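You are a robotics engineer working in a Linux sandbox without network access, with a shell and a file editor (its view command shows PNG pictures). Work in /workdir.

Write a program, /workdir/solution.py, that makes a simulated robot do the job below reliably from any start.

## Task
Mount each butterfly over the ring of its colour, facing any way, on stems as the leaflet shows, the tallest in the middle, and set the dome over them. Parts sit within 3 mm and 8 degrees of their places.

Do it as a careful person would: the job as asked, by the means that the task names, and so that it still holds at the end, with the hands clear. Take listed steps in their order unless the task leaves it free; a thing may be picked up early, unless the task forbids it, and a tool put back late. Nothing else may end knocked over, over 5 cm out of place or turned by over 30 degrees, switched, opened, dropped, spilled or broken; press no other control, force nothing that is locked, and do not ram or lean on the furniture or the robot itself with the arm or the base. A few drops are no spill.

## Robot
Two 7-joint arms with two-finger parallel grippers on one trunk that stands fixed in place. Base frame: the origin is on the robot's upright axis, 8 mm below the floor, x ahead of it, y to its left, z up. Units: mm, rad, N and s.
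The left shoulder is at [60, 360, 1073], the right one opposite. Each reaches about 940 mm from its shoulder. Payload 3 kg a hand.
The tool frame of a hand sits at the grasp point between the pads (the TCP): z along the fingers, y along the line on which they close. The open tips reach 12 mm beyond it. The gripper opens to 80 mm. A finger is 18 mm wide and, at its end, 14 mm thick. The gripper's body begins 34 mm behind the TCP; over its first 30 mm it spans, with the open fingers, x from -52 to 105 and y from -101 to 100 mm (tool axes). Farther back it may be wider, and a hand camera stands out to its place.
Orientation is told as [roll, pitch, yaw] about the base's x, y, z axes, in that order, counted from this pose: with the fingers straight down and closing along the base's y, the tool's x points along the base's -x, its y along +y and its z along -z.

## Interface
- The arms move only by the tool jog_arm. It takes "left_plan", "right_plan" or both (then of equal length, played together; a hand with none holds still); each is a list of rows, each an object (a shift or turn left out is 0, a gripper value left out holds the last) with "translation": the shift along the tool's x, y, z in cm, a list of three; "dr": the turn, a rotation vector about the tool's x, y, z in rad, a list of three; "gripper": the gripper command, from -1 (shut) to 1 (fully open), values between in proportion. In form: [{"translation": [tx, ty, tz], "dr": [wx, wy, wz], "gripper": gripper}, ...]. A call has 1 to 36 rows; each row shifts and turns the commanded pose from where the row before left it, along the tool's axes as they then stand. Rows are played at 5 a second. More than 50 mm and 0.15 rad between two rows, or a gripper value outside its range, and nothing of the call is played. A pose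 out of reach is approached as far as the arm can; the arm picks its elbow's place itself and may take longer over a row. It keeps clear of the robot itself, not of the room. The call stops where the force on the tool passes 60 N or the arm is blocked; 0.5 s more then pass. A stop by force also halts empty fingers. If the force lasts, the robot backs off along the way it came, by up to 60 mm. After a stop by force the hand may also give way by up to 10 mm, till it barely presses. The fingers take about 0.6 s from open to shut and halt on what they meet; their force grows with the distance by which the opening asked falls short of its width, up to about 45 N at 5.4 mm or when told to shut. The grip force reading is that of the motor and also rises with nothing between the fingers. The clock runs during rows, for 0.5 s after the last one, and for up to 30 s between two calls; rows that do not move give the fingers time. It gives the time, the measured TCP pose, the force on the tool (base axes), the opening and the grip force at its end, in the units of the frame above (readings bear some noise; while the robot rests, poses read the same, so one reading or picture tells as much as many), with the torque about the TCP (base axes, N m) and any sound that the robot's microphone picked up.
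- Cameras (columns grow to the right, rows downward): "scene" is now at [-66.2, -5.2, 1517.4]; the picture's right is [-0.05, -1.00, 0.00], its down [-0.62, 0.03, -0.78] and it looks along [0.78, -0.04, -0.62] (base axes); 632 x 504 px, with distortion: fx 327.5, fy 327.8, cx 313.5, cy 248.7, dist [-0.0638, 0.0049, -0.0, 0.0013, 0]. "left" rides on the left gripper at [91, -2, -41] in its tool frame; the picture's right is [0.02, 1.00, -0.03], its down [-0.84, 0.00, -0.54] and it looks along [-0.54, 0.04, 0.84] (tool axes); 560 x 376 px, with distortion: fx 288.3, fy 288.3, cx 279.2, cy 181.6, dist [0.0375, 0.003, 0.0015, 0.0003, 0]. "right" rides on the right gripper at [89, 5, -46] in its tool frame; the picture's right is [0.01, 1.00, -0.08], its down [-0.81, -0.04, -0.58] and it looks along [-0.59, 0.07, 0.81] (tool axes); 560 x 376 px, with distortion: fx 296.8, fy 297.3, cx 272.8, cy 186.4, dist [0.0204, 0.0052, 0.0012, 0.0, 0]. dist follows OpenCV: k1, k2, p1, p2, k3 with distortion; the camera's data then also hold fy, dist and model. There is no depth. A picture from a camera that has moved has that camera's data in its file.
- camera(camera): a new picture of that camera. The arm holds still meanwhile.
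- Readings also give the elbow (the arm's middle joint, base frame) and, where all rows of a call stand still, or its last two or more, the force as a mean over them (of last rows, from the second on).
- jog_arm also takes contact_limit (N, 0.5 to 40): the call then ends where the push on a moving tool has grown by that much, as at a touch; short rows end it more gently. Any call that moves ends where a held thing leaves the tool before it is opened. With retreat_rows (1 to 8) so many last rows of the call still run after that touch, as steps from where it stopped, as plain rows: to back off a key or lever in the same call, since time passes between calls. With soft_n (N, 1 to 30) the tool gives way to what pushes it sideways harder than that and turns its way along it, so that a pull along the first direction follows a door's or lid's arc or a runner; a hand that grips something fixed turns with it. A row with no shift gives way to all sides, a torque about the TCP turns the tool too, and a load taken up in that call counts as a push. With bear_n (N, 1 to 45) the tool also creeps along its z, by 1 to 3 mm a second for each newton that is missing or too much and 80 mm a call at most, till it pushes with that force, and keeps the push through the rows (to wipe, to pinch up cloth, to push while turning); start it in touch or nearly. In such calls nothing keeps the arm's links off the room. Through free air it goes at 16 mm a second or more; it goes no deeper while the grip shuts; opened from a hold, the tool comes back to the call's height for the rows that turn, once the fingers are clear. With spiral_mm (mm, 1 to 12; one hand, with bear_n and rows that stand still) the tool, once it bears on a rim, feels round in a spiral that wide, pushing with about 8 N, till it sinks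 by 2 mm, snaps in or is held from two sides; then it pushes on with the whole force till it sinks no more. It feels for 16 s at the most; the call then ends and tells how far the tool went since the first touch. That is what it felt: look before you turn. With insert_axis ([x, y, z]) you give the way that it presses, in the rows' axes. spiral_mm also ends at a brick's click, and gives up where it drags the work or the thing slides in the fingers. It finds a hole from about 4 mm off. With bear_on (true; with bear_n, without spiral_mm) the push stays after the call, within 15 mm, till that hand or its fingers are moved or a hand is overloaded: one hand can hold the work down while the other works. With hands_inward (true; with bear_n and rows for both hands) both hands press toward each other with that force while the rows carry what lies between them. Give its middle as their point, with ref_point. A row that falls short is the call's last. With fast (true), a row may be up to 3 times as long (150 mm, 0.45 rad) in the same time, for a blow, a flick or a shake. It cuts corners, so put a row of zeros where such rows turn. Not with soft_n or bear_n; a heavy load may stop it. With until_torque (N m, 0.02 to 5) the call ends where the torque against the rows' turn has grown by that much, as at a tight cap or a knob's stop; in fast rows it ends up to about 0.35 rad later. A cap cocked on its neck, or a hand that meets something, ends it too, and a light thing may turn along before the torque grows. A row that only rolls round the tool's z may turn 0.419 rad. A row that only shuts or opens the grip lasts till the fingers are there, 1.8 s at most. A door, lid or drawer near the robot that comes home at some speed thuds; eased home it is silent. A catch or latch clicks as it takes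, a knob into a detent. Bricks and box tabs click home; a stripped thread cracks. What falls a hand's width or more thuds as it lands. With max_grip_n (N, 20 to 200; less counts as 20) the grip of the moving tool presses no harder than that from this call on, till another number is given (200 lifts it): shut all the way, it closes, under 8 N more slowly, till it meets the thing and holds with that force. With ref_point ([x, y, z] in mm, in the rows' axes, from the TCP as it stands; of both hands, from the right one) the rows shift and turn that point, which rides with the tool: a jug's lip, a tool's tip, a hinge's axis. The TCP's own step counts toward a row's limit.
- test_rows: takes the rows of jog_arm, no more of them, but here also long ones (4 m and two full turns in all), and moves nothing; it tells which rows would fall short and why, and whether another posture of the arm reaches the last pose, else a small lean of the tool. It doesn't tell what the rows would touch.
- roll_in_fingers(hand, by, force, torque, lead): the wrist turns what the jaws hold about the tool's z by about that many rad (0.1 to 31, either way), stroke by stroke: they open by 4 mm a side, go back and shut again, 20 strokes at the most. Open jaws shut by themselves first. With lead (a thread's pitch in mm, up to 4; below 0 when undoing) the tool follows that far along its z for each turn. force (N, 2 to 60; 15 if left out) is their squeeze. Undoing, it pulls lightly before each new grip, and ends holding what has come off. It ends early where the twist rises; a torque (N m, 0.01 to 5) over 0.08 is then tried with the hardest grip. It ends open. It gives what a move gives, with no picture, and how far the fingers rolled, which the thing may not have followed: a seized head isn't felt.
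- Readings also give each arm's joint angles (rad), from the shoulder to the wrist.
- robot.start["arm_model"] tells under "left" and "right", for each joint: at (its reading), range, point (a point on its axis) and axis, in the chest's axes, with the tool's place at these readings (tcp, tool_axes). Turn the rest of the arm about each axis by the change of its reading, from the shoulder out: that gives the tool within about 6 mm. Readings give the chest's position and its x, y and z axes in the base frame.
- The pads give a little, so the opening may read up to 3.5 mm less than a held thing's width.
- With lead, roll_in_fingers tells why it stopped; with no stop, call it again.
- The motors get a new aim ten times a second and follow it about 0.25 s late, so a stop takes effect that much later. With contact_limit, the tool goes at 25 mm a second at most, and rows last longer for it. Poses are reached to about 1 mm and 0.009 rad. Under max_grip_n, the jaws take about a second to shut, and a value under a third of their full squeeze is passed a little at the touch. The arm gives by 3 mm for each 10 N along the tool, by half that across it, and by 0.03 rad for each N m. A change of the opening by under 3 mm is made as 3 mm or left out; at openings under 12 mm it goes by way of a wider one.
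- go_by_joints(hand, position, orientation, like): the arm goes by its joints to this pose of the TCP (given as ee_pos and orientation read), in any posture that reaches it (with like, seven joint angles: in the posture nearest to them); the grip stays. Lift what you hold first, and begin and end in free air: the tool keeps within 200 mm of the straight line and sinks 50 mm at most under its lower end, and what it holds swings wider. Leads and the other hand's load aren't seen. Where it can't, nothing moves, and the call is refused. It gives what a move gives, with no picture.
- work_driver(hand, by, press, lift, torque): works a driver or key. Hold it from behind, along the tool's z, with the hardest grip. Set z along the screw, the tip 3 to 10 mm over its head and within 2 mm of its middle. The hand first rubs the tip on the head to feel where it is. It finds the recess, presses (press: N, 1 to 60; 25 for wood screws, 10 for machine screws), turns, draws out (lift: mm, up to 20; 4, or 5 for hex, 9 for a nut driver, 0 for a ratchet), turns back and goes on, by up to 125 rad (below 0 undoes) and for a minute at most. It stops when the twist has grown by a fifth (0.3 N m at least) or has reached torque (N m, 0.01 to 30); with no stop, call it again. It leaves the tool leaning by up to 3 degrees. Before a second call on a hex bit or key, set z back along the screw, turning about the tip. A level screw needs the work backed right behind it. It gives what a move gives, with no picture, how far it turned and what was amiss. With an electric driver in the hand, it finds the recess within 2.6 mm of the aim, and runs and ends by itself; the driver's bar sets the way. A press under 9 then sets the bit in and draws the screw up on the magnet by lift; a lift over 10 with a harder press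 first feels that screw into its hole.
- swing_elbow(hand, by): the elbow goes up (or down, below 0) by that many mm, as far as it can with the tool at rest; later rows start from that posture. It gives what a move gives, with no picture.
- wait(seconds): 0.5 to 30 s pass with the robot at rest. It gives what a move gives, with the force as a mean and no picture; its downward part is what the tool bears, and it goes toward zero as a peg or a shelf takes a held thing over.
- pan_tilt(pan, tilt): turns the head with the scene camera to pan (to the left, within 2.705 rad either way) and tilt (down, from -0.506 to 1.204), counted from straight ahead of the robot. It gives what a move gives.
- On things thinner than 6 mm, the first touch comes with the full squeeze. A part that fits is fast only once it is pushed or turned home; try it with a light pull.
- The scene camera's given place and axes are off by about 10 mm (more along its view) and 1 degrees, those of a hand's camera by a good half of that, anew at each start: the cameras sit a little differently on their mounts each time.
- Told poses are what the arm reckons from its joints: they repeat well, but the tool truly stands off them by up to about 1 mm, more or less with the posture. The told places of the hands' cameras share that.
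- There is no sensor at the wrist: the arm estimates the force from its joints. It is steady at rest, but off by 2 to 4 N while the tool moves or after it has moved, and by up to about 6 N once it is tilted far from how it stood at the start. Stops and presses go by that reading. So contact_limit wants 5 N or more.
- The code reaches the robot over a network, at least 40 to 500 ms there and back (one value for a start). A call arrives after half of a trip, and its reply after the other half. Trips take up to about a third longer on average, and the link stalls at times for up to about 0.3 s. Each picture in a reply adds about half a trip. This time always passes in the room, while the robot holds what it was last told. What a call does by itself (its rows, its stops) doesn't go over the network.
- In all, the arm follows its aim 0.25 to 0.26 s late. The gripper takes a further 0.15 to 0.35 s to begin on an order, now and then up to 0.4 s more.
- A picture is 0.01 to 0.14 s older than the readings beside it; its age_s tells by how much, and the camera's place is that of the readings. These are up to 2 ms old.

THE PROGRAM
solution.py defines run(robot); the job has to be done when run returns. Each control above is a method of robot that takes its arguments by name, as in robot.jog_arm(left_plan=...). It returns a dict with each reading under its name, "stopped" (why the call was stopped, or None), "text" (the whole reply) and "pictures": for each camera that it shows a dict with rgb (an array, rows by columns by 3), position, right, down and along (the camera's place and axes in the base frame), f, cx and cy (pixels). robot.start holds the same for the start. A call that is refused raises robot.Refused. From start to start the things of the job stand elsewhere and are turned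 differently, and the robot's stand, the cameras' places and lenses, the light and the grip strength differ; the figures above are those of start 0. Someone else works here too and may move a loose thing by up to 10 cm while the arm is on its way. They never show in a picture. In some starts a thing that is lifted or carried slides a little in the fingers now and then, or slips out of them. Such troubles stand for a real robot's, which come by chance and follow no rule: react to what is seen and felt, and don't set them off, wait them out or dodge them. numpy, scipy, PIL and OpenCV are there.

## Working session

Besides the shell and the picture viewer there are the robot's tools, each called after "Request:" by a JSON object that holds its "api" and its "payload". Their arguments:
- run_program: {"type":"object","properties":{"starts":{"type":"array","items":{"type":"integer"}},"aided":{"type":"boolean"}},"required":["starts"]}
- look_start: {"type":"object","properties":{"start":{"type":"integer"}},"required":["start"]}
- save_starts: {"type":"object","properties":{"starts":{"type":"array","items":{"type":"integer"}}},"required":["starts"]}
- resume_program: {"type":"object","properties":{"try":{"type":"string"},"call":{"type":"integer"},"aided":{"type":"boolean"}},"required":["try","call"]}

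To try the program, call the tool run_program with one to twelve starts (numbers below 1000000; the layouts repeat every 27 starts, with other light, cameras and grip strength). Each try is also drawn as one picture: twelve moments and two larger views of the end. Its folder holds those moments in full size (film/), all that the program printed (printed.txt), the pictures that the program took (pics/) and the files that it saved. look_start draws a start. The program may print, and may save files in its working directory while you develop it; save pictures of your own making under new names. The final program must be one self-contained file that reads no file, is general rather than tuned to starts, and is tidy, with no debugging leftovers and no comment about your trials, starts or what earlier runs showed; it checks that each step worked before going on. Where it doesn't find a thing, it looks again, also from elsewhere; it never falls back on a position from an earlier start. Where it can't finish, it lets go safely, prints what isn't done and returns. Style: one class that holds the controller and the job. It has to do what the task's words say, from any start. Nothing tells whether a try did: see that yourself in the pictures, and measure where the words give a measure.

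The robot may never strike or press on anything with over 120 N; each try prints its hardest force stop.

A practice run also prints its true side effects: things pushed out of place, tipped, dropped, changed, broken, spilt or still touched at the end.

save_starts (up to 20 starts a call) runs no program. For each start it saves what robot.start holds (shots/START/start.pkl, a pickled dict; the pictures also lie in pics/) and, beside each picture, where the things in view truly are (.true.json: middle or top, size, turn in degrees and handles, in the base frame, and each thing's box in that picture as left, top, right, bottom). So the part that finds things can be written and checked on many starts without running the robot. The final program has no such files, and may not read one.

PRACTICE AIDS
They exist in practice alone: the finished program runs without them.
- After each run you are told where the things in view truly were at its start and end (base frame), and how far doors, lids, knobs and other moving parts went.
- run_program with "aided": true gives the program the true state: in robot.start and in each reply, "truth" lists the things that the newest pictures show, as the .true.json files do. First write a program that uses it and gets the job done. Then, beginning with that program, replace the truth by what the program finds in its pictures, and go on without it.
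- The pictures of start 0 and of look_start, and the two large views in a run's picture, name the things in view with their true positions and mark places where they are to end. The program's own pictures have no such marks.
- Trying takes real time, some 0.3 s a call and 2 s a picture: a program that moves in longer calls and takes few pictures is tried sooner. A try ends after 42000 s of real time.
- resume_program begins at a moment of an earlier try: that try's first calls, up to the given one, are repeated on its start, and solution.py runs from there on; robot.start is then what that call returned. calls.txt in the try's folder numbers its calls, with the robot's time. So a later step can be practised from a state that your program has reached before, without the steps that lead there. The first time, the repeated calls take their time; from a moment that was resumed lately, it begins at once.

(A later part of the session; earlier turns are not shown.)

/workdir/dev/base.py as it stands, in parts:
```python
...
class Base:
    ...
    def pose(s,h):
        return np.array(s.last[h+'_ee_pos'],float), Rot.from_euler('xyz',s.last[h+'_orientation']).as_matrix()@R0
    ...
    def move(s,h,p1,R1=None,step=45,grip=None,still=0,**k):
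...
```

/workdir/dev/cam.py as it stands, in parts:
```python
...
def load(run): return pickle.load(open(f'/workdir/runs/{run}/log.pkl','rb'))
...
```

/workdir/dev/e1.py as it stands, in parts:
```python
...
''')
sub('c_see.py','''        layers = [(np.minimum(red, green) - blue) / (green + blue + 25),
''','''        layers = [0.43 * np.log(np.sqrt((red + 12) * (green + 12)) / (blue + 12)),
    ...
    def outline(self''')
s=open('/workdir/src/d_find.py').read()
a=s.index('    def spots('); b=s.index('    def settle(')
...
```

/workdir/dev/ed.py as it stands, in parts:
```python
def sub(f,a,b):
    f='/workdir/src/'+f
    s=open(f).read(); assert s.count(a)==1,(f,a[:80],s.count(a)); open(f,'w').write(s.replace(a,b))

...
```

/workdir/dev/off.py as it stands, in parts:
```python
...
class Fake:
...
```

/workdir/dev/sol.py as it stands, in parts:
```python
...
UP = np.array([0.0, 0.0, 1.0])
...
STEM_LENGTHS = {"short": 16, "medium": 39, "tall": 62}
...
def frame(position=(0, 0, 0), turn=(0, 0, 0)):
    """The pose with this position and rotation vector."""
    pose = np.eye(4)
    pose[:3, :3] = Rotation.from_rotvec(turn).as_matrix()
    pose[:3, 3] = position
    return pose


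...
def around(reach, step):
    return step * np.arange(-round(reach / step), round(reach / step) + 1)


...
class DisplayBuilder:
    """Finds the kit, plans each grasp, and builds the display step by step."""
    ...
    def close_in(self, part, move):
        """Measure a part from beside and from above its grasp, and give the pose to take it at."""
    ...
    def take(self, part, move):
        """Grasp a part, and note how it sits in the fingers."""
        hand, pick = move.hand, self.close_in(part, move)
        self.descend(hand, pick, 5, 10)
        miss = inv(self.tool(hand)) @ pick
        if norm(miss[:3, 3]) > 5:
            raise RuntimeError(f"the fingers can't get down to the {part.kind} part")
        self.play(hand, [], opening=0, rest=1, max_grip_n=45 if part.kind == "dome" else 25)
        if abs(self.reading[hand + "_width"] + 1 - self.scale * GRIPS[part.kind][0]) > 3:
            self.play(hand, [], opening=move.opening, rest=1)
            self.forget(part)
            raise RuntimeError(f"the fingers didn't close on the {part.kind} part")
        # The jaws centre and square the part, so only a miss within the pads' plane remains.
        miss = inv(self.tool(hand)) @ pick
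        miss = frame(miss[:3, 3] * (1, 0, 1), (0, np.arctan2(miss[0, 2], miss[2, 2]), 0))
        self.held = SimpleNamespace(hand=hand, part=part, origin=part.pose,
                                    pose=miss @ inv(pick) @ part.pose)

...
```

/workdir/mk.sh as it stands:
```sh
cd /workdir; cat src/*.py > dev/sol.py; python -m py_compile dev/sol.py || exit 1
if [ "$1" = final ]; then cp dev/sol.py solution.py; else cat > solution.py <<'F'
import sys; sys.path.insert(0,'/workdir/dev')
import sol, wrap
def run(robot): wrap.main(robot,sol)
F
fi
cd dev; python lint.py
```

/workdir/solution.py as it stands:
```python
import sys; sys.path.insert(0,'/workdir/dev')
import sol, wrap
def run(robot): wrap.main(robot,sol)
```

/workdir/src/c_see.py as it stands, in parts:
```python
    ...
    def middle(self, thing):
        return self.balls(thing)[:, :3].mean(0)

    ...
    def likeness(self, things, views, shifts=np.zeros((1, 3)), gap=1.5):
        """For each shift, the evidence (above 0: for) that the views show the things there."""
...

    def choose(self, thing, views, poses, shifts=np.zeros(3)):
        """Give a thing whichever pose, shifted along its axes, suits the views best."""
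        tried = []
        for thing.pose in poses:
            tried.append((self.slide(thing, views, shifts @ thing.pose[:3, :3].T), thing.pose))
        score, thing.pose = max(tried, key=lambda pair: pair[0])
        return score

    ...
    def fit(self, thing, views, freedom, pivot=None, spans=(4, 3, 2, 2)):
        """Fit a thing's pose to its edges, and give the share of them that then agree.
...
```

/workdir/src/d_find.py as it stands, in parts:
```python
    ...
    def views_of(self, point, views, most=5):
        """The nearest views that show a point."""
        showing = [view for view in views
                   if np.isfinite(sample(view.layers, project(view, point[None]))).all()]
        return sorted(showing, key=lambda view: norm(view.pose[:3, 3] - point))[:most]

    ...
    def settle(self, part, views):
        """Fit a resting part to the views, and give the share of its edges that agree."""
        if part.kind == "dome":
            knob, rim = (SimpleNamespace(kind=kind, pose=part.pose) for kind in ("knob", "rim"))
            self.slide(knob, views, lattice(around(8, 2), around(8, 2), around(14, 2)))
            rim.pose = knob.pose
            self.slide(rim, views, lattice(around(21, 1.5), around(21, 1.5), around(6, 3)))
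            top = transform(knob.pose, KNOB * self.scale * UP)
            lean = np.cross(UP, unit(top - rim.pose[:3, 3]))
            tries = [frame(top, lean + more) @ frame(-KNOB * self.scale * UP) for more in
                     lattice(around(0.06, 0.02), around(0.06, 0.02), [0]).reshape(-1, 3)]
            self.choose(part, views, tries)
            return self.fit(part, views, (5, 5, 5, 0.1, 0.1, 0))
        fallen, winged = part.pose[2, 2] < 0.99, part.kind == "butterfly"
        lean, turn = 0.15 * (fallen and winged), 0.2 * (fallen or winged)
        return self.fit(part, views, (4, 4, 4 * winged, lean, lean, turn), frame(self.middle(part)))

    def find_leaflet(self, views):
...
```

```bash
cd /workdir/dev && cat ed.py wrap.py off.py slips.py bench.py t24.py; ls /workdir/runs | tail -30
```

```text
def sub(f,a,b):
    f='/workdir/src/'+f
    s=open(f).read(); assert s.count(a)==1,(f,a[:80],s.count(a)); open(f,'w').write(s.replace(a,b))

def cut(f,a,b,new):
    s=open('/workdir/src/'+f).read(); i=s.index(a); j=s.index(b,i); open('/workdir/src/'+f,'w').write(s[:i]+new+s[j:])
"development wrapper: logs calls and traces the controller"
import pickle,time,functools,numpy as np,traceback,sys,os
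from scipy.spatial.transform import Rotation as Rot
np.set_printoptions(suppress=True,precision=1,linewidth=190)
class Log:
    def __init__(s,r):
        s._r=r; s.start=r.start; s.Refused=r.Refused; s.f=open('calls.pkl','wb'); pickle.dump(dict(r.start),s.f); s.n=0
    def __getattr__(s,name):
        def call(**k):
            try: rep=getattr(s._r,name)(**k)
            except s.Refused as e:
                pickle.dump((name,k,str(e)),s.f); s.f.flush(); raise
            s.n+=1; s.last=rep; pickle.dump((name,k,dict(rep)),s.f); s.f.flush(); return rep
        return call
class End(BaseException): pass
def calls(run):
    f=open(f'/workdir/runs/{run}/calls.pkl','rb'); L=[]
    try:
        while 1: L.append(pickle.load(f))
    except (EOFError,pickle.UnpicklingError): return L
class Replay:
    class Refused(Exception): pass
    def __init__(s,run,stop=1e9): s.L=calls(run); s.start=s.L[0]; s.n=0; s.stop=stop
    def __getattr__(s,name):
        def call(**k):
            if s.n+1>=len(s.L) or s.n>=s.stop or s.L[s.n+1][0]!=name: raise End(s.n)
            s.n+=1; s.last=s.L[s.n][2]; return s.last
        return call
def six(T): return np.r_[T[:3,3],np.degrees(Rot.from_matrix(T[:3,:3]).as_rotvec())]
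def trace(B,out):
    inv=np.linalg.inv; B.allviews=[]; depth=[0]
    def say(*a): print(f"[{B.robot.n} {B.reading['clock']:.0f}]",*a,file=out,flush=True)
    B.say=say
    def hook(name,pre=None,post=None,quiet=False):
        if not hasattr(B,name): return
        f=getattr(B,name)
        def g(*a,**k):
            c=pre(*a,**k) if pre else None
            depth[0]+=quiet
            try: r=f(*a,**k)
            except Exception as e:
                if not hasattr(e,'said'): e.said=1; say('!!',name,repr(e))
                raise
            finally: depth[0]-=quiet
            if post: post(r,c,*a,**k)
            return r
        setattr(B,name,g)
    def ph(r,c,cam):
        r.n=B.robot.n; B.allviews.append(r); del B.allviews[:-16]
        T=getattr(B.robot,'last',{}).get('truth') or []
        if isinstance(T,dict): T=T.get('things',[])
        B.truth=T=[t for t in T if 'centre' in t]
        if B.held and T:
            k=B.held.part.kind; mid={'short':6.7,'medium':18.2,'tall':29.7,'butterfly':11.7,'dome':72}[k]*B.scale; P=B.tool(cam)@B.held.pose; p=P[:3,3]+mid*P[:3,2]
            C=[t for t in T if k in t['name'] and 'plinth' not in t['name']]
            if C: t=min(C,key=lambda t:np.linalg.norm(t['centre']-p)); say('  TRUE-est (tool axes)',(t['centre']-p)@B.tool(cam)[:3,:3],'tilt',t.get('tilt'))
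    hook('photograph',post=ph)
    hook('fit',lambda t,*a,**k:t.pose,lambda r,c,t,v,*a,**k:depth[0] or say('  fit',t.kind,f'{r:.2f}',[int(B.outline(t,w).count) for w in v],'d',(t.pose-c)[:3,3],six(inv(c)@t.pose)[3:]))
    hook('slide',lambda t,*a,**k:t.pose,lambda r,c,t,*a,**k:depth[0] or t.kind=='plinth' or say('  slide',t.kind,f'{r:.0f}',(t.pose-c)[:3,3]))
    hook('choose',quiet=True)
    hook('detect',lambda *a,**k:len(B.parts),lambda r,c,kinds,v,*a,**k:say('detect',len(kinds),kinds[0],len(v),a,' '.join(f"{p.kind[0]}{B.in_kit(p.pose[:3,3]).round().astype(int).tolist()}{'L' if p.pose[2,2]<.9 else ''}:{B.likeness([p],B.views_of(p.pose[:3,3],v))[0]:.0f}" for p in B.parts[c:])),True)
    hook('survey',post=lambda r,c:say('survey',[j.name for j in B.steps[0]],B.plinth.pose[:3,3],round(B.scale,3),'missing',B.missing(),''.join(p.colour[0] for p in B.parts if p.colour)))
    ln=lambda t:round(np.degrees(np.arctan2(t[2,0],-t[2,2])))
    hook('take',lambda p,m:say('TAKE',p.kind,p.colour or '',m.hand,'' if m.job else 'RELAY',f'cost {m.cost:.1f}',[(ln(t),round(np.degrees(B.coordinates(m.hand,t)[6]))) for t in (m.pick,m.motion@m.pick)],B.in_kit(p.pose[:3,3])),lambda r,c,p,m:say('  held w',B.reading[m.hand+'_width']))
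    hook('measure_held',lambda *a,**k:B.held.pose,lambda r,c,*a,**k:say('  inhand',(B.held.pose-c)[:3,3],six(inv(c)@B.held.pose)[3:],B.reading[B.held.hand+'_width']))
    hook('lower',post=lambda r,c,g,*a,**k:say(f'  lower',(B.carried()-g)[:3,3],B.reading[B.held.hand+'_wrist_force']))
    hook('mount',post=lambda r,c,g,j:say('  DONE',j.name))
    hook('forget',lambda p:say('  FORGET',p.kind,B.in_kit(p.pose[:3,3])))
    hook('next_move',lambda j:time.time(),lambda r,c,j:time.time()-c>15 and say('planned',round(time.time()-c)))
    def pl(r,c,h,poses,*a,**k):
        e=six(inv(poses[-1])@B.tool(h)) if len(poses) else np.zeros(6)
        if 'contact_limit' in k and B.held and not r: return
        if not r or np.linalg.norm(e[:3])>5 or np.linalg.norm(e[3:])>2: say('  play',h,e,str(B.reading['stopped'])[:75],B.reading[h+'_width'],B.reading[h+'_wrist_force'],*([] if 'contact_limit' in k else [np.array(B.reading[h+'_joint angles'])]))
    hook('play',post=pl)
    for n in ('close_in','go','recover','advance','set_down'): hook(n)
def main(robot,sol):
    t=time.time(); out=open('trace.txt','w'); B=sol.DisplayBuilder(Log(robot)); trace(B,out)
    try: B.run()
    except Exception: traceback.print_exc(file=out); print(traceback.format_exc()[-600:])
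    print('real',round(time.time()-t),'calls',B.robot.n); out.close()
def replay(run,stop=1e9,out=None):
    import sol
    B=sol.DisplayBuilder(Replay(run,stop)); trace(B,out or open(os.devnull,'w'))
    try: B.run()
    except End as e: print('replay ended',e)
    return B
"offline helpers"
import glob,pickle,sys,time,types,numpy as np,cv2
src=''.join(open(f).read() for f in sorted(glob.glob('/workdir/src/*.py')))
open('/workdir/dev/sol.py','w').write(src)
from sol import *
import sol
from cam import load,save,tile
from truth import things
np.set_printoptions(suppress=True,precision=2,linewidth=190)
class Fake:
    def __init__(s,L): s.L=L; s.start=dict(pickle.load(open('/workdir/shots/3/start.pkl','rb'))); s.start.update(L[0]['read'])
    def camera(s,camera): return {'pictures':{camera:s.d}}
def view(B,d):
    B.robot.d=d; B.reading=d['read']; v=B.photograph(d['cam']); v.tag=d.get('tag'); v.read=d['read']; return v
def draw(B,v,ths,sc=2,crop=None,layer=None):
    im=v.rgb if layer is None else np.dstack([np.nan_to_num(v.layers[...,0])*300]*3)
    im=cv2.resize(np.clip(im,0,255).astype(np.uint8),None,fx=sc,fy=sc,interpolation=cv2.INTER_CUBIC)
    P=[]
    for t in ths:
        l=B.outline(t,v)
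        for p in l.pixels:
            q=tuple(np.round((p+.5)*sc-.5).astype(int).tolist()); P.append(q); cv2.circle(im,q,1 if sc>2 else 0,(0,255,255),-1)
    if crop and P:
        c=(np.min(P,0)+np.max(P,0))//2; im=cv2.getRectSubPix(im,(crop,crop),(float(c[0])+.5*(1-crop%2),float(c[1])+.5*(1-crop%2)))
    elif crop: im=im[:crop,:crop]*0
    return im
if not hasattr(DisplayBuilder,'tool'):
    def tool(s,h): return frame(s.reading[h+'_ee_pos'],Rotation.from_euler('xyz',s.reading[h+'_orientation']).as_rotvec())@np.diag([-1.,1,-1,1])
    DisplayBuilder.tool=tool
def setup(s):
    L=load(f'011_start{s}'); B=DisplayBuilder(Fake(L)); Vs=[view(B,d) for d in L]
    sc,P=match_plinth(Vs[0],np.arange(300,1200,3),np.arange(-800,800,3),range(800,901,50))
    x,y,z=P[:3,3]
    sc2,P=match_plinth(Vs[1],x+around(220,2),y+around(200,2),z+around(75,15))
    pl=SimpleNamespace(kind='plinth',pose=P,seated=True); B.plinth=pl
    B.fit(pl,[Vs[1]],(20,20,20,0,0,.2)); used=[Vs[1]]
    for v in Vs[5:7]+Vs[2:5]+Vs[7:]:
        B.place_camera(v)
        if B.align(v,[pl]): used.append(v); B.calibrate([pl],used)
    for v in Vs: B.place_camera(v)
    return B,Vs,used
def restore(s):
    L=load(f'011_start{s}'); B=DisplayBuilder(Fake(L)); B.mounts,B.scale,B.plinth,B.parts,sh=pickle.load(open(f'/tmp/st{s}.pkl','rb'))
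    Vs=[view(B,d) for d in L[1:]]
    for v,x in zip(Vs,sh): v.shift=x; B.place_camera(v)
    return B,Vs
import wrap,importlib,os
def again(run,n,mod=None):
    "state after call n of a run (replayed by the version that made it), as the current class"
    m=importlib.import_module(mod or 'sol'+run[:3]); A=m.DisplayBuilder(wrap.Replay(run,n)); wrap.trace(A,open(os.devnull,'w'))
    try: A.run()
    except wrap.End as e:
        if e.args[0]!=n: print('diverged at',e)
    B=DisplayBuilder(A.robot); B.__dict__.update({k:v for k,v in A.__dict__.items() if not isinstance(v,types.FunctionType)}); return B
"true in-hand motions and moved things in aided runs"
import sys,glob,wrap,numpy as np
from scipy.spatial.transform import Rotation as Rot
np.set_printoptions(suppress=True,precision=0)
for f in sorted(glob.glob('/workdir/runs/'+sys.argv[1])):
    L=wrap.calls(f.split('/')[-1]); o=[]; held=None; known=[]; rd=L[0]
    for n,c in enumerate(L):
        r=c if n==0 else c[2]
        if isinstance(r,str): continue
        if 'left_ee_pos' in r: rd=r
        T=[t for t in r.get('truth') or [] if 'centre' in t and any(k in t['name'] for k in ('stem','enamel','dome','plinth')) and 'size' in t]
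        for t in T:
            p=np.array(t['centre'],float)
            if not any(k[0]==t['name'] and np.linalg.norm(k[1]-p)<5 for k in known):
                d=min(np.linalg.norm(p-rd[h+'_ee_pos']) for h in ('left','right')); cnt=sum(k[0]==t['name'] for k in known)
                known.append((t['name'],p))
                if d>(130 if 'dome' in t['name'] else 100) and cnt>={'e':7,'m':3,'s':3}.get(t['name'][0],1) and t['size'][0]<200: o.append(f"MOVED[{n}] {t['name'][:6]} {p} t{t['tilt']} d{d:.0f}")
        if n and c[0]=='jog_arm':
            h='left' if 'left_plan' in c[1] else 'right'; g=c[1][h+'_plan'][0].get('gripper'); P=np.array(r[h+'_ee_pos']); R=Rot.from_euler('xyz',r[h+'_orientation']).as_matrix()@np.diag([-1,1,-1])
            if g is not None and g>-1: held=None
            if not T: continue
            t=min(T,key=lambda t:np.linalg.norm((t['centre']-P+[0,0,60*('dome' in t['name'])])*[1,1,.3])+1e3*(bool(held) and t['name']!=held[0])); q=(t['centre']-P)@R
            if g==-1: held=[t['name'],q,n]
            elif held:
                if np.linalg.norm(q-held[1])>2.5: o.append(f"[{n}+{n-held[2]}] {t['name'][:6]} {q-held[1]} down{-10*R[2]} t{t['tilt']} w{r[h+'_width']}")
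                held[1]=q
                if r[h+'_width']<3: held=None
    print(f.split('/')[-1],'; '.join(o))
"survey data sets with true stems"
from off import *
MID={'short':6.7,'medium':18.2,'tall':29.7}
def sets():
    for s in (0,1,3,7,8,11,15,20,22,23):
        B,V=restore(s); yield f'11_{s}',B,V,things(s or 27) if s else things(0) or things(27)
    for f in sorted(glob.glob('/tmp/0??_start*.pkl')):
        run=f[5:-4]; B=DisplayBuilder(Fake([{'read':{}}])); B.mounts,B.scale,B.plinth,B.parts,V,B.leaflet=pickle.load(open(f,'rb'))[:6]
        s=int(run.split('start')[1]); x=pickle.load(open(f,'rb'))[6:]
        yield run[1:3]+'_'+str(s),B,V,x[0] if x else things(s)
def stems(B,T):
    o=[]
    for t in T:
        k=t['name'].split()[0]
        if k in MID and t['tilt']<20:
            p=np.array(t['centre'])-(MID[k]*B.scale-2)*UP; o.append(SimpleNamespace(kind=k,pose=frame(p),seated=bool(B.over(RACK,p)),colour=None,done=False))
    return o
if __name__=='__main__':
    B=again('014_start8',26); V=[v for v in B.allviews if v.camera!='scene']
    pickle.dump((B.mounts,B.scale,B.plinth,B.parts,V,B.leaflet),open(f'/tmp/014_start8.pkl','wb'))
    D=[]
    for name,B,V,T in sets():
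        S=stems(B,T); B.parts=[p for p in B.parts if p.kind not in MID]+S
        for p in S:
            near=B.views_of(p.pose[:3,3]+8*UP,V); B.fit(p,near,(1,1,.5,0,0,0))
            g=2 if p.seated else 0 if B.over(TRAY,p.pose[:3,3]) else 1
            for v in near:
                l=B.outline(p,v)
                if l.count:
                    im=cv2.GaussianBlur(v.rgb,(0,0),.8)
                    D.append(np.c_[np.full(l.count,g),sample(im,l.pixels-1.5*l.normals),sample(im,l.pixels+1.5*l.normals)])
        print(name,[(p.kind[0],*B.in_kit(p.pose[:3,3])[:2].round().astype(int).tolist()) for p in S if not B.over(TRAY,p.pose[:3,3])],end='; ')
    D=np.vstack(D); D=D[np.isfinite(D).all(1)]; np.save('/tmp/edges.npy',D)
    for g in range(3):
        d=D[D[:,0]==g]; r=np.log(d[:,1:4]+12)-np.log(d[:,4:]+12)
        print('\n',g,len(d),np.median(d[:,1:],0),np.percentile(r,(20,50,80),axis=0).ravel(),'g-b',np.percentile(r[:,1]-r[:,2],(20,50,80)),'r-b',np.percentile(r[:,0]-r[:,2],(20,50,80)))
from t22 import *
sel=sys.argv[1:]
for i,(name,B,V,T) in enumerate(sets()):
    if name not in sel and str(i%2) not in sel: continue
    relayer(V,F['H']); old=[p for p in B.parts if p.kind=='dome']; B.parts=[]; B.pegs=np.zeros((0,3)); t0=time.time()
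    B.detect(['butterfly'],V,[False]); B.pegs=B.in_kit([m.pose[:3,3] for m in B.parts]); t1=time.time()
    B.review(V); o=''
    for p in B.parts:
        C=[t for t in T if p.kind in t['name'] and 'plinth' not in t['name']]; c=transform(p.pose,{**MID,'dome':72,'butterfly':11.7}[p.kind]*B.scale*UP)-2*UP
        d=min([norm(t['centre']-c) for t in C]+[999])
        if d>4.5 or p.pose[2,2]<.9: o+=f" {p.kind} {d:.0f} {B.in_kit(c).round()} {p.pose[:3,2]@B.plinth.pose[:3,:3]} {B.likeness([p],B.views_of(c,V))}"
    print(name,B.missing(),round(t1-t0),round(time.time()-t1),o,flush=True)
    pickle.dump((B.mounts,B.scale,B.plinth,B.parts,B.pegs,V),open(f'/tmp/w{name}.pkl','wb'))
010_start0
010_start1
010_start15
010_start23
010_start3
010_start7
011_start0
011_start1
011_start11
011_start15
011_start20
011_start22
011_start23
011_start3
011_start7
011_start8
012_start20
012_start21
012_start22
013_start21
013_start22
014_start3
014_start7
014_start8
015_start1
015_start15
015_start23
015_start27
015_start5
015_start8
```

```bash
cd /workdir/dev && python - <<'E'
from ed import *
sub('d_find.py','''        return self.fit(part, views, (4, 4, 4 * winged, lean, lean, turn), frame(self.middle(part)))
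''','''        freedom, pivot = (4, 4, 4 * winged, lean, lean, turn), frame(self.middle(part))
        if fallen and not winged:
            self.fit(part, views, freedom, pivot)
            end_for_end = frame(self.scale * STEM_LENGTHS[part.kind] * UP, (np.pi, 0, 0))
            self.choose(part, views, [part.pose, part.pose @ end_for_end],
                        around(6, 1)[:, None] * UP, gap=1.0)
        return self.fit(part, views, freedom, pivot)
''')
sub('c_see.py','def choose(self, thing, views, poses, shifts=np.zeros(3)):','def choose(self, thing, views, poses, shifts=np.zeros(3), gap=2.0):')
sub('c_see.py','shifts @ thing.pose[:3, :3].T), thing.pose))','shifts @ thing.pose[:3, :3].T, gap), thing.pose))')
E
cat > t30.py <<'E'
from off import *
for name in ('11_23','11_15'):
    B=DisplayBuilder(Fake([{'read':{}}])); B.mounts,B.scale,B.plinth,B.parts,B.pegs,V=pickle.load(open(f'/tmp/w{name}.pkl','rb'))
    for p in B.parts:
        if p.pose[2,2]<.5:
            near=B.views_of(B.middle(p),V); P=p.pose
            for Q in (P,P@frame(B.scale*STEM_LENGTHS[p.kind]*UP,(np.pi,0,0))):
                p.pose=Q
                print(name,p.kind,Q[:3,2]@B.plinth.pose[:3,:3],[B.likeness([p],near,around(6,1)[:,None]*Q[:3,2],g).max().round() for g in (.7,1,1.5,2)])
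                print(B.settle(p,near),p.pose[:3,2]@B.plinth.pose[:3,:3])
E
python t30.py
```

```text
11_23 short [1. 0. 0.] [np.float64(82.0), np.float64(104.0), np.float64(113.0), np.float64(118.0)]
0.6377841066210358 [-1.  -0.1 -0. ]
11_23 short [-1. -0. -0.] [np.float64(88.0), np.float64(108.0), np.float64(117.0), np.float64(121.0)]
0.637829790601024 [-1.  -0.1 -0. ]
11_15 short [ 0.1 -1.   0. ] [np.float64(53.0), np.float64(59.0), np.float64(60.0), np.float64(61.0)]
0.5343732809601117 [ 0.1 -1.   0. ]
11_15 short [-0.1  1.  -0. ] [np.float64(15.0), np.float64(23.0), np.float64(34.0), np.float64(40.0)]
0.5323624644746732 [ 0.1 -1.   0. ]
```

```bash
cd /workdir/dev && python - <<'E'
from ed import *
sub('g_job.py','''        hand, pick = move.hand, self.close_in(part, move)
''','''        hand, pick = move.hand, self.close_in(part, move)
        if Rotation.from_matrix((inv(pick) @ move.pick)[:3, :3]).magnitude() > 0.4:
            raise RuntimeError(f"the {part.kind} part is turned otherwise than it seemed")
''')
E
sh ../mk.sh; cp sol.py sol016.py
```

```text
1392 lines; long: [789, 812, 843, 844, 1245]
```

Request:
{"api": "run_program", "payload": {"starts": [23,1,5,3,2,14,18,25,4], "aided": true}}

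```text
start 23: the program ran to its end; ended at 422 s after 163 calls; force stops 0; side effects: none; picture: runs/016_start23/film.png
truly, at the start (base frame, mm): tall brass stem middle [815.0, -278.0, 866.0], turned 55.0 degrees; enamel butterfly middle [764.0, -152.0, 843.0], turned -87.0 degrees; medium brass stem middle [782.0, -353.0, 853.0], turned 92.0 degrees; enamel butterfly middle [739.0, -302.0, 843.0], turned -114.0 degrees; short brass stem middle [717.0, 157.0, 842.0], turned 64.0 degrees; enamel butterfly middle [662.0, -327.0, 843.0], turned -96.0 degrees; medium brass stem middle [829.0, -198.0, 855.0], turned -120.0 degrees; enamel butterfly middle [752.0, -227.0, 843.0], turned -90.0 degrees; short brass stem middle [905.0, -239.0, 819.0], turned -96.0 degrees; enamel butterfly middle [701.0, -103.0, 843.0], turned -109.0 degrees; medium brass stem middle [798.0, -247.0, 853.0], turned 53.0 degrees; enamel butterfly middle [675.0, -252.0, 843.0], turned -94.0 degrees; short brass stem middle [643.0, -128.0, 831.0], turned -35.0 degrees; enamel butterfly middle [688.0, -178.0, 843.0], turned -105.0 degrees; display dome middle [891.0, 319.0, 891.0], turned -11.0 degrees; butterfly plinth middle [791.0, 27.0, 835.0], turned -100.0 degrees
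truly, at the end (base frame, mm): tall brass stem middle [791.0, 27.0, 874.0], turned 75.0 degrees; enamel butterfly middle [764.0, -152.0, 843.0], turned -87.0 degrees; medium brass stem middle [783.0, -20.0, 863.0], turned 123.0 degrees; enamel butterfly middle [739.0, -302.0, 843.0], turned -114.0 degrees; enamel butterfly middle [662.0, -327.0, 843.0], turned -96.0 degrees; medium brass stem middle [835.0, 43.0, 863.0], turned -50.0 degrees; enamel butterfly middle [752.0, -227.0, 843.0], turned -90.0 degrees; short brass stem middle [905.0, -239.0, 819.0], turned -96.0 degrees; enamel butterfly middle [701.0, -103.0, 843.0], turned -109.0 degrees; medium brass stem middle [754.0, 58.0, 863.0], turned 104.0 degrees; enamel butterfly middle [675.0, -252.0, 843.0], turned -94.0 degrees; enamel butterfly middle [688.0, -178.0, 843.0], turned -105.0 degrees; display dome middle [891.0, 319.0, 891.0], turned -11.0 degrees
truly, parts that move: curling wand switch turns from 0 (shut) to 50 (open) degrees: -0 at the start, -0 to -0 on the way, -0 at the end; wide middle drawer slides from 0 (shut) to 240 (open) mm: 0 at the start, 0 to 0 on the way, 0 at the end; roller drawer slides from 0 (shut) to 240 (open) mm: 0 at the start, 0 to 0 on the way, 0 at the end
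Trouble: the short stem of the orange ring can't be reached
Trouble: the short stem of the orange ring can't be reached
Trouble: the short stem of the orange ring can't be reached
Trouble: the short stem of the orange ring can't be reached
Trouble: the short stem of the orange ring can't be reached
Trouble: the short stem of the orange ring can't be reached
Trouble: the short stem of the orange ring can't be reached
Trouble: the short stem of the orange ring can't be reached
Trouble: the short stem of the orange ring can't be reached
Trouble: the short stem of the orange ring can't be reached
Trouble: the short stem of the orange ring can't be reached
Trouble: the short stem of the orange ring can't be reached
Trouble: the short stem of the orange ring can't be reached
Not done: short stem of the orange ring, yellow butterfly, white butterfly, orange butterfly, green butterfly, red butterfly, purple butterfly, blue butterfly, dome
real 555 calls 163

start 1: the program ran to its end; ended at 760 s after 318 calls; force stops 0; side effects: none; picture: runs/016_start1/film.png
truly, at the start (base frame, mm): tall brass stem middle [785.0, 275.0, 874.0], turned -74.0 degrees; enamel butterfly middle [787.0, -42.0, 851.0], turned -87.0 degrees; medium brass stem middle [823.0, -261.0, 864.0], turned -100.0 degrees; enamel butterfly middle [772.0, -120.0, 851.0], turned -97.0 degrees; short brass stem middle [881.0, -226.0, 838.0], turned 46.0 degrees; enamel butterfly middle [676.0, -226.0, 851.0], turned -96.0 degrees; medium brass stem middle [855.0, -91.0, 864.0], turned -15.0 degrees; enamel butterfly middle [720.0, 12.0, 851.0], turned -114.0 degrees; short brass stem middle [750.0, -288.0, 838.0], turned 47.0 degrees; enamel butterfly middle [758.0, -200.0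, 851.0], turned -115.0 degrees; medium brass stem middle [847.0, -133.0, 864.0], turned -38.0 degrees; enamel butterfly middle [690.0, -146.0, 851.0], turned -102.0 degrees; short brass stem middle [839.0, -176.0, 852.0], turned 59.0 degrees; enamel butterfly middle [705.0, -67.0, 851.0], turned -105.0 degrees; display dome middle [850.0, 462.0, 905.0], turned -46.0 degrees; butterfly plinth middle [817.0, 149.0, 843.0], turned -100.0 degrees
truly, at the end (base frame, mm): tall brass stem middle [817.0, 149.0, 884.0], turned -84.0 degrees; enamel butterfly middle [817.0, 149.0, 930.0], turned 59.0 degrees; medium brass stem middle [779.0, 182.0, 872.0], turned -30.0 degrees; enamel butterfly middle [808.0, 100.0, 906.0], turned -129.0 degrees; short brass stem middle [826.0, 199.0, 860.0], turned 156.0 degrees; enamel butterfly middle [856.0, 115.0, 882.0], turned 170.0 degrees; medium brass stem middle [865.0, 167.0, 872.0], turned -72.0 degrees; enamel butterfly middle [865.0, 166.0, 906.0], turned 170.0 degrees; short brass stem middle [856.0, 115.0, 860.0], turned 76.0 degrees; enamel butterfly middle [826.0, 199.0, 882.0], turned 139.0 degrees; medium brass stem middle [808.0, 99.0, 872.0], turned -28.0 degrees; enamel butterfly middle [779.0, 182.0, 906.0], turned -20.0 degrees; short brass stem middle [770.0, 132.0, 860.0], turned 19.0 degrees; enamel butterfly middle [770.0, 132.0, 882.0], turned 20.0 degrees; display dome middle [817.0, 150.0, 919.0], turned -76.0 degrees
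truly, parts that move: curling wand switch turns from 0 (shut) to 50 (open) degrees: -0 at the start, -0 to -0 on the way, -0 at the end; wide middle drawer slides from 0 (shut) to 240 (open) mm: 0 at the start, 0 to 0 on the way, 0 at the end; roller drawer slides from 0 (shut) to 240 (open) mm: 0 at the start, 0 to 0 on the way, 0 at the end
The display is complete.
real 886 calls 318

start 5: the program ran to its end; ended at 481 s after 174 calls; force stops 0; side effects: none; picture: runs/016_start5/film.png
truly, at the start (base frame, mm): tall brass stem middle [823.0, -185.0, 871.0], turned -75.0 degrees; enamel butterfly middle [742.0, -213.0, 847.0], turned -92.0 degrees; medium brass stem middle [771.0, -347.0, 857.0], turned -82.0 degrees; enamel butterfly middle [662.0, -236.0, 847.0], turned -95.0 degrees; short brass stem middle [852.0, -191.0, 846.0], turned 113.0 degrees; enamel butterfly middle [646.0, -313.0, 847.0], turned -98.0 degrees; medium brass stem middle [815.0, -226.0, 859.0], turned -41.0 degrees; enamel butterfly middle [758.0, -136.0, 847.0], turned -89.0 degrees; short brass stem middle [758.0, -402.0, 834.0], turned -50.0 degrees; enamel butterfly middle [678.0, -159.0, 847.0], turned -108.0 degrees; medium brass stem middle [806.0, -268.0, 859.0], turned 123.0 degrees; enamel butterfly middle [726.0, -290.0, 847.0], turned -117.0 degrees; short brass stem middle [845.0, -274.0, 834.0], turned -123.0 degrees; enamel butterfly middle [693.0, -82.0, 847.0], turned -110.0 degrees; display dome middle [881.0, 344.0, 899.0], turned 24.0 degrees; butterfly plinth middle [791.0, 50.0, 839.0], turned -102.0 degrees
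truly, at the end (base frame, mm): tall brass stem middle [792.0, 50.0, 878.0], turned -54.0 degrees; enamel butterfly middle [742.0, -213.0, 847.0], turned -92.0 degrees; medium brass stem middle [782.0, 1.0, 867.0], turned -52.0 degrees; enamel butterfly middle [662.0, -236.0, 847.0], turned -95.0 degrees; short brass stem middle [852.0, -191.0, 846.0], turned 113.0 degrees; enamel butterfly middle [646.0, -313.0, 847.0], turned -98.0 degrees; medium brass stem middle [754.0, 83.0, 867.0], turned -41.0 degrees; enamel butterfly middle [758.0, -136.0, 847.0], turned -89.0 degrees; enamel butterfly middle [678.0, -159.0, 847.0], turned -108.0 degrees; medium brass stem middle [839.0, 66.0, 867.0], turned 113.0 degrees; enamel butterfly middle [726.0, -290.0, 847.0], turned -117.0 degrees; enamel butterfly middle [693.0, -82.0, 847.0], turned -110.0 degrees; display dome middle [881.0, 344.0, 899.0], turned 24.0 degrees
truly, parts that move: curling wand switch turns from 0 (shut) to 50 (open) degrees: -0 at the start, -0 to -0 on the way, -0 at the end; wide middle drawer slides from 0 (shut) to 240 (open) mm: 0 at the start, 0 to 0 on the way, 0 at the end
Trouble: the short stem of the yellow ring can't be reached
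Trouble: the short stem of the yellow ring can't be reached
Trouble: the short stem of the yellow ring can't be reached
Trouble: the short stem of the yellow ring can't be reached
Trouble: the short stem of the yellow ring can't be reached
Trouble: the short stem of the yellow ring can't be reached
Trouble: the short stem of the yellow ring can't be reached
Trouble: the short stem of the yellow ring can't be reached
Trouble: the short stem of the yellow ring can't be reached
Trouble: the short stem of the yellow ring can't be reached
Trouble: the short stem of the yellow ring can't be reached
Trouble: the short stem of the yellow ring can't be reached
Trouble: the short stem of the yellow ring can't be reached
Not done: short stem of the yellow ring, yellow butterfly, white butterfly, orange butterfly, green butterfly, red butterfly, purple butterfly, blue butterfly, dome
real 641 calls 174

start 3: the program ran to its end; ended at 535 s after 256 calls; force stops 0; side effects: none; picture: runs/016_start3/film.png
truly, at the start (base frame, mm): tall brass stem middle [799.0, -265.0, 876.0], turned -97.0 degrees; enamel butterfly middle [653.0, -208.0, 851.0], turned -102.0 degrees; medium brass stem middle [784.0, -393.0, 864.0], turned 83.0 degrees; enamel butterfly middle [733.0, -177.0, 851.0], turned -84.0 degrees; short brass stem middle [640.0, 143.0, 838.0], turned 136.0 degrees; enamel butterfly middle [663.0, -128.0, 851.0], turned -105.0 degrees; medium brass stem middle [769.0, -157.0, 862.0], turned -179.0 degrees; enamel butterfly middle [634.0, -368.0, 851.0], turned -93.0 degrees; short brass stem middle [732.0, -401.0, 850.0], turned -6.0 degrees; enamel butterfly middle [714.0, -337.0, 851.0], turned -112.0 degrees; medium brass stem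 middle [794.0, -308.0, 864.0], turned -65.0 degrees; enamel butterfly middle [644.0, -288.0, 851.0], turned -84.0 degrees; short brass stem middle [781.0, -208.0, 850.0], turned -152.0 degrees; enamel butterfly middle [724.0, -257.0, 851.0], turned -87.0 degrees; display dome middle [756.0, 275.0, 905.0], turned -158.0 degrees; butterfly plinth middle [751.0, 15.0, 843.0], turned -97.0 degrees
truly, at the end (base frame, mm): tall brass stem middle [750.0, 15.0, 884.0], turned -76.0 degrees; enamel butterfly middle [751.0, 15.0, 929.0], turned 180.0 degrees; medium brass stem middle [798.0, 35.0, 872.0], turned 113.0 degrees; enamel butterfly middle [745.0, -35.0, 906.0], turned -110.0 degrees; enamel butterfly middle [793.0, -15.0, 882.0], turned -100.0 degrees; medium brass stem middle [745.0, -35.0, 872.0], turned -138.0 degrees; enamel butterfly middle [798.0, 36.0, 906.0], turned 180.0 degrees; short brass stem middle [704.0, -5.0, 860.0], turned -17.0 degrees; enamel butterfly middle [757.0, 65.0, 882.0], turned 150.0 degrees; medium brass stem middle [711.0, 46.0, 872.0], turned -75.0 degrees; enamel butterfly middle [710.0, 46.0, 906.0], turned -160.0 degrees; short brass stem middle [792.0, -15.0, 860.0], turned -161.0 degrees; enamel butterfly middle [704.0, -6.0, 882.0], turned -161.0 degrees; display dome middle [750.0, 16.0, 918.0], turned -178.0 degrees
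truly, parts that move: curling wand switch turns from 0 (shut) to 50 (open) degrees: -0 at the start, -0 to -0 on the way, -0 at the end; roller drawer slides from 0 (shut) to 240 (open) mm: 0 at the start, 0 to 0 on the way, 0 at the end; wide middle drawer slides from 0 (shut) to 240 (open) mm: 0 at the start, 0 to 0 on the way, 0 at the end
The display is complete.
real 667 calls 256

start 2: the program ran to its end; ended at 636 s after 283 calls; force stops 0; side effects: none; picture: runs/016_start2/film.png
truly, at the start (base frame, mm): tall brass stem middle [807.0, -211.0, 871.0], turned -104.0 degrees; enamel butterfly middle [653.0, -214.0, 846.0], turned -97.0 degrees; medium brass stem middle [762.0, -356.0, 857.0], turned 32.0 degrees; enamel butterfly middle [692.0, -61.0, 846.0], turned -112.0 degrees; short brass stem middle [796.0, -70.0, 846.0], turned 154.0 degrees; enamel butterfly middle [673.0, -137.0, 846.0], turned -113.0 degrees; medium brass stem middle [817.0, -170.0, 859.0], turned -179.0 degrees; enamel butterfly middle [634.0, -290.0, 846.0], turned -100.0 degrees; short brass stem middle [798.0, -116.0, 846.0], turned -117.0 degrees; enamel butterfly middle [735.0, -194.0, 846.0], turned -95.0 degrees; medium brass stem middle [796.0, -252.0, 859.0], turned 164.0 degrees; enamel butterfly middle [715.0, -270.0, 846.0], turned -119.0 degrees; enamel butterfly middle [754.0, -118.0, 846.0], turned -91.0 degrees; display dome middle [794.0, 281.0, 899.0], turned -4.0 degrees; rose face cloth middle [639.0, -581.0, 818.0], its own corners [[713.0, -740.0, 818.0], [796.0, -515.0, 818.0], [570.0, -430.0, 818.0], [487.0, -654.0, 818.0]], 100% lying open
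truly, at the end (base frame, mm): tall brass stem middle [795.0, 66.0, 878.0], turned -74.0 degrees; enamel butterfly middle [796.0, 66.0, 923.0], turned -140.0 degrees; medium brass stem middle [784.0, 18.0, 867.0], turned 52.0 degrees; enamel butterfly middle [784.0, 18.0, 900.0], turned -130.0 degrees; short brass stem middle [808.0, 116.0, 855.0], turned 84.0 degrees; enamel butterfly middle [830.0, 32.0, 877.0], turned -10.0 degrees; medium brass stem middle [844.0, 80.0, 867.0], turned -99.0 degrees; enamel butterfly middle [844.0, 80.0, 900.0], turned -160.0 degrees; enamel butterfly middle [807.0, 116.0, 877.0], turned 81.0 degrees; medium brass stem middle [760.0, 102.0, 867.0], turned 164.0 degrees; enamel butterfly middle [760.0, 102.0, 900.0], turned -160.0 degrees; enamel butterfly middle [748.0, 53.0, 877.0], turned -160.0 degrees; display dome middle [796.0, 67.0, 912.0], turned -14.0 degrees
truly, parts that move: curling wand switch turns from 0 (shut) to 50 (open) degrees: -0 at the start, -0 to -0 on the way, -0 at the end; roller drawer slides from 0 (shut) to 240 (open) mm: 0 at the start, 0 to 0 on the way, 0 at the end
The display is complete.
real 787 calls 283

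start 14: the program ran to its end; ended at 788 s after 432 calls; force stops 0; side effects: none; picture: runs/016_start14/film.png
truly, at the start (base frame, mm): tall brass stem middle [809.0, -267.0, 874.0], turned -104.0 degrees; enamel butterfly middle [737.0, -250.0, 849.0], turned -94.0 degrees; medium brass stem middle [753.0, -394.0, 860.0], turned -167.0 degrees; enamel butterfly middle [694.0, -118.0, 849.0], turned -112.0 degrees; short brass stem middle [827.0, -111.0, 849.0], turned -3.0 degrees; enamel butterfly middle [718.0, -327.0, 849.0], turned -118.0 degrees; medium brass stem middle [819.0, -226.0, 862.0], turned -134.0 degrees; enamel butterfly middle [656.0, -271.0, 849.0], turned -97.0 degrees; short brass stem middle [759.0, -440.0, 837.0], turned -86.0 degrees; enamel butterfly middle [756.0, -174.0, 849.0], turned -92.0 degrees; medium brass stem middle [798.0, -308.0, 862.0], turned -72.0 degrees; enamel butterfly middle [675.0, -194.0, 849.0], turned -110.0 degrees; short brass stem middle [843.0, -325.0, 837.0], turned -71.0 degrees; enamel butterfly middle [637.0, -347.0, 849.0], turned -100.0 degrees; display dome middle [865.0, 294.0, 902.0], turned -18.0 degrees; butterfly plinth middle [797.0, 9.0, 842.0], turned -104.0 degrees
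truly, at the end (base frame, mm): tall brass stem middle [798.0, 9.0, 881.0], turned -84.0 degrees; enamel butterfly middle [798.0, 9.0, 926.0], turned -140.0 degrees; medium brass stem middle [785.0, -39.0, 870.0], turned -147.0 degrees; enamel butterfly middle [785.0, -39.0, 903.0], turned -130.0 degrees; enamel butterfly middle [833.0, -25.0, 880.0], turned -120.0 degrees; medium brass stem middle [845.0, 23.0, 870.0], turned -54.0 degrees; enamel butterfly middle [845.0, 22.0, 903.0], turned 150.0 degrees; short brass stem middle [749.0, -4.0, 858.0], turned -35.0 degrees; enamel butterfly middle [810.0, 59.0, 880.0], turned -130.0 degrees; enamel butterfly middle [762.0, 44.0, 903.0], turned -160.0 degrees; enamel butterfly middle [749.0, -4.0, 880.0], turned -160.0 degrees; display dome middle [798.0, 10.0, 915.0], turned -48.0 degrees
truly, parts that move: curling wand switch turns from 0 (shut) to 50 (open) degrees: -0 at the start, -0 to -0 on the way, -0 at the end; roller drawer slides from 0 (shut) to 240 (open) mm: 43.9 at the start, 43.9 to 43.9 on the way, 43.9 at the end; wide middle drawer slides from 0 (shut) to 240 (open) mm: 0 at the start, 0 to 0 on the way, 0 at the end; hair dryer switch turns from 0 (shut) to 50 (open) degrees: -0 at the start, -0 to -0 on the way, -0 at the end
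Trouble: the green butterfly doesn't go home
The display is complete.
real 1138 calls 432

start 18: the program ran to its end; ended at 559 s after 274 calls; force stops 0; side effects: none; picture: runs/016_start18/film.png
truly, at the start (base frame, mm): tall brass stem middle [735.0, -315.0, 864.0], turned -114.0 degrees; enamel butterfly middle [712.0, -88.0, 842.0], turned -87.0 degrees; medium brass stem middle [771.0, -176.0, 854.0], turned 54.0 degrees; enamel butterfly middle [609.0, -267.0, 842.0], turned -85.0 degrees; short brass stem middle [588.0, -63.0, 830.0], turned -82.0 degrees; enamel butterfly middle [687.0, -241.0, 842.0], turned -114.0 degrees; medium brass stem middle [755.0, -145.0, 853.0], turned 124.0 degrees; enamel butterfly middle [621.0, -191.0, 842.0], turned -93.0 degrees; short brass stem middle [654.0, -340.0, 830.0], turned -111.0 degrees; enamel butterfly middle [634.0, -114.0, 842.0], turned -106.0 degrees; medium brass stem middle [764.0, -217.0, 854.0], turned -100.0 degrees; enamel butterfly middle [647.0, -38.0, 842.0], turned -109.0 degrees; short brass stem middle [791.0, -295.0, 830.0], turned -8.0 degrees; enamel butterfly middle [699.0, -164.0, 842.0], turned -91.0 degrees; display dome middle [765.0, 400.0, 894.0], turned -41.0 degrees; rose face cloth middle [634.0, -563.0, 814.0], its own corners [[720.0, -714.0, 815.0], [785.0, -485.0, 815.0], [553.0, -417.0, 815.0], [488.0, -647.0, 815.0]], 100% lying open
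truly, at the end (base frame, mm): tall brass stem middle [739.0, 95.0, 873.0], turned -83.0 degrees; enamel butterfly middle [739.0, 96.0, 917.0], turned -110.0 degrees; medium brass stem middle [730.0, 47.0, 862.0], turned 113.0 degrees; enamel butterfly middle [730.0, 46.0, 895.0], turned -50.0 degrees; enamel butterfly middle [777.0, 65.0, 872.0], turned -110.0 degrees; medium brass stem middle [702.0, 126.0, 862.0], turned 144.0 degrees; enamel butterfly middle [785.0, 112.0, 895.0], turned -30.0 degrees; short brass stem middle [747.0, 143.0, 851.0], turned 29.0 degrees; enamel butterfly middle [747.0, 143.0, 872.0], turned -100.0 degrees; medium brass stem middle [785.0, 112.0, 862.0], turned -110.0 degrees; enamel butterfly middle [702.0, 126.0, 895.0], turned -30.0 degrees; enamel butterfly middle [693.0, 78.0, 872.0], turned -160.0 degrees; display dome middle [739.0, 95.0, 907.0], turned -62.0 degrees
truly, parts that move: wide middle drawer slides from 0 (shut) to 240 (open) mm: 27.2 at the start, 27.2 to 27.2 on the way, 27.2 at the end; curling wand switch turns from 0 (shut) to 50 (open) degrees: -0 at the start, -0 to -0 on the way, -0 at the end; roller drawer slides from 0 (shut) to 240 (open) mm: 0 at the start, 0 to 0 on the way, 0 at the end
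The display is complete.
real 677 calls 274

start 25: the program ran to its end; ended at 545 s after 274 calls; force stops 0; side effects: none; picture: runs/016_start25/film.png
truly, at the start (base frame, mm): tall brass stem middle [759.0, -185.0, 881.0], turned 14.0 degrees; enamel butterfly middle [660.0, -51.0, 859.0], turned -111.0 degrees; medium brass stem middle [749.0, -314.0, 872.0], turned -103.0 degrees; enamel butterfly middle [644.0, -126.0, 859.0], turned -108.0 degrees; short brass stem middle [815.0, -213.0, 847.0], turned -126.0 degrees; enamel butterfly middle [689.0, -253.0, 859.0], turned -117.0 degrees; medium brass stem middle [785.0, -153.0, 872.0], turned 117.0 degrees; enamel butterfly middle [627.0, -201.0, 859.0], turned -96.0 degrees; short brass stem middle [794.0, -276.0, 847.0], turned 145.0 degrees; enamel butterfly middle [722.0, -104.0, 859.0], turned -91.0 degrees; medium brass stem middle [751.0, -65.0, 870.0], turned -74.0 degrees; enamel butterfly middle [611.0, -275.0, 859.0], turned -100.0 degrees; short brass stem middle [739.0, -244.0, 859.0], turned -152.0 degrees; enamel butterfly middle [706.0, -179.0, 859.0], turned -93.0 degrees; display dome middle [869.0, 363.0, 908.0], turned -85.0 degrees; rose face cloth middle [620.0, -575.0, 832.0], its own corners [[698.0, -731.0, 832.0], [775.0, -505.0, 832.0], [546.0, -426.0, 832.0], [470.0, -652.0, 832.0]], 100% lying open
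truly, at the end (base frame, mm): tall brass stem middle [757.0, 76.0, 890.0], turned 34.0 degrees; enamel butterfly middle [757.0, 76.0, 934.0], turned -130.0 degrees; medium brass stem middle [747.0, 28.0, 879.0], turned -72.0 degrees; enamel butterfly middle [746.0, 28.0, 912.0], turned -50.0 degrees; short brass stem middle [768.0, 122.0, 868.0], turned -156.0 degrees; enamel butterfly middle [792.0, 44.0, 889.0], turned -110.0 degrees; medium brass stem middle [722.0, 108.0, 879.0], turned 117.0 degrees; enamel butterfly middle [803.0, 90.0, 912.0], turned -30.0 degrees; enamel butterfly middle [767.0, 123.0, 889.0], turned -40.0 degrees; medium brass stem middle [803.0, 90.0, 879.0], turned -44.0 degrees; enamel butterfly middle [721.0, 108.0, 911.0], turned -160.0 degrees; short brass stem middle [793.0, 43.0, 868.0], turned 158.0 degrees; enamel butterfly middle [710.0, 61.0, 889.0], turned -160.0 degrees; display dome middle [756.0, 75.0, 923.0], turned -114.0 degrees
truly, parts that move: curling wand switch turns from 0 (shut) to 50 (open) degrees: -0 at the start, -0 to -0 on the way, -0 at the end; wide middle drawer slides from 0 (shut) to 240 (open) mm: 44 at the start, 44 to 44 on the way, 44 at the end; roller drawer slides from 0 (shut) to 240 (open) mm: 35.6 at the start, 35.6 to 35.6 on the way, 35.6 at the end
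The display is complete.
real 674 calls 274

start 4: the program ran to its end; ended at 495 s after 264 calls; force stops 0; side effects: none; picture: runs/016_start4/film.png
truly, at the start (base frame, mm): tall brass stem middle [822.0, -240.0, 878.0], turned -104.0 degrees; enamel butterfly middle [674.0, -72.0, 853.0], turned -95.0 degrees; medium brass stem middle [823.0, -112.0, 866.0], turned 62.0 degrees; enamel butterfly middle [672.0, -231.0, 853.0], turned -95.0 degrees; short brass stem middle [623.0, -115.0, 841.0], turned -28.0 degrees; enamel butterfly middle [674.0, 8.0, 853.0], turned -98.0 degrees; medium brass stem middle [800.0, -69.0, 864.0], turned 107.0 degrees; enamel butterfly middle [748.0, -112.0, 853.0], turned -80.0 degrees; short brass stem middle [860.0, -140.0, 841.0], turned 36.0 degrees; enamel butterfly middle [673.0, -151.0, 853.0], turned -84.0 degrees; medium brass stem middle [822.0, -155.0, 866.0], turned -61.0 degrees; enamel butterfly middle [747.0, -192.0, 853.0], turned -105.0 degrees; short brass stem middle [625.0, 119.0, 841.0], turned 36.0 degrees; enamel butterfly middle [749.0, -33.0, 853.0], turned -77.0 degrees; display dome middle [717.0, 413.0, 906.0], turned 16.0 degrees; butterfly plinth middle [745.0, 157.0, 845.0], turned -90.0 degrees
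truly, at the end (base frame, mm): tall brass stem middle [745.0, 158.0, 885.0], turned -44.0 degrees; enamel butterfly middle [746.0, 158.0, 931.0], turned -11.0 degrees; medium brass stem middle [703.0, 184.0, 874.0], turned 81.0 degrees; enamel butterfly middle [746.0, 107.0, 907.0], turned -160.0 degrees; enamel butterfly middle [790.0, 132.0, 884.0], turned -30.0 degrees; medium brass stem middle [790.0, 183.0, 874.0], turned 108.0 degrees; enamel butterfly middle [790.0, 182.0, 907.0], turned 10.0 degrees; short brass stem middle [702.0, 133.0, 862.0], turned 57.0 degrees; enamel butterfly middle [746.0, 208.0, 884.0], turned -30.0 degrees; medium brass stem middle [746.0, 107.0, 874.0], turned -71.0 degrees; enamel butterfly middle [703.0, 184.0, 907.0], turned -130.0 degrees; enamel butterfly middle [703.0, 133.0, 884.0], turned 30.0 degrees; display dome middle [745.0, 158.0, 920.0], turned -7.0 degrees
truly, parts that move: curling wand switch turns from 0 (shut) to 50 (open) degrees: -0 at the start, -0 to -0 on the way, -0 at the end; roller drawer slides from 0 (shut) to 240 (open) mm: 0 at the start, 0 to 0 on the way, 0 at the end; wide middle drawer slides from 0 (shut) to 240 (open) mm: 0 at the start, 0 to 0 on the way, 0 at the end
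The display is complete.
real 588 calls 264
```

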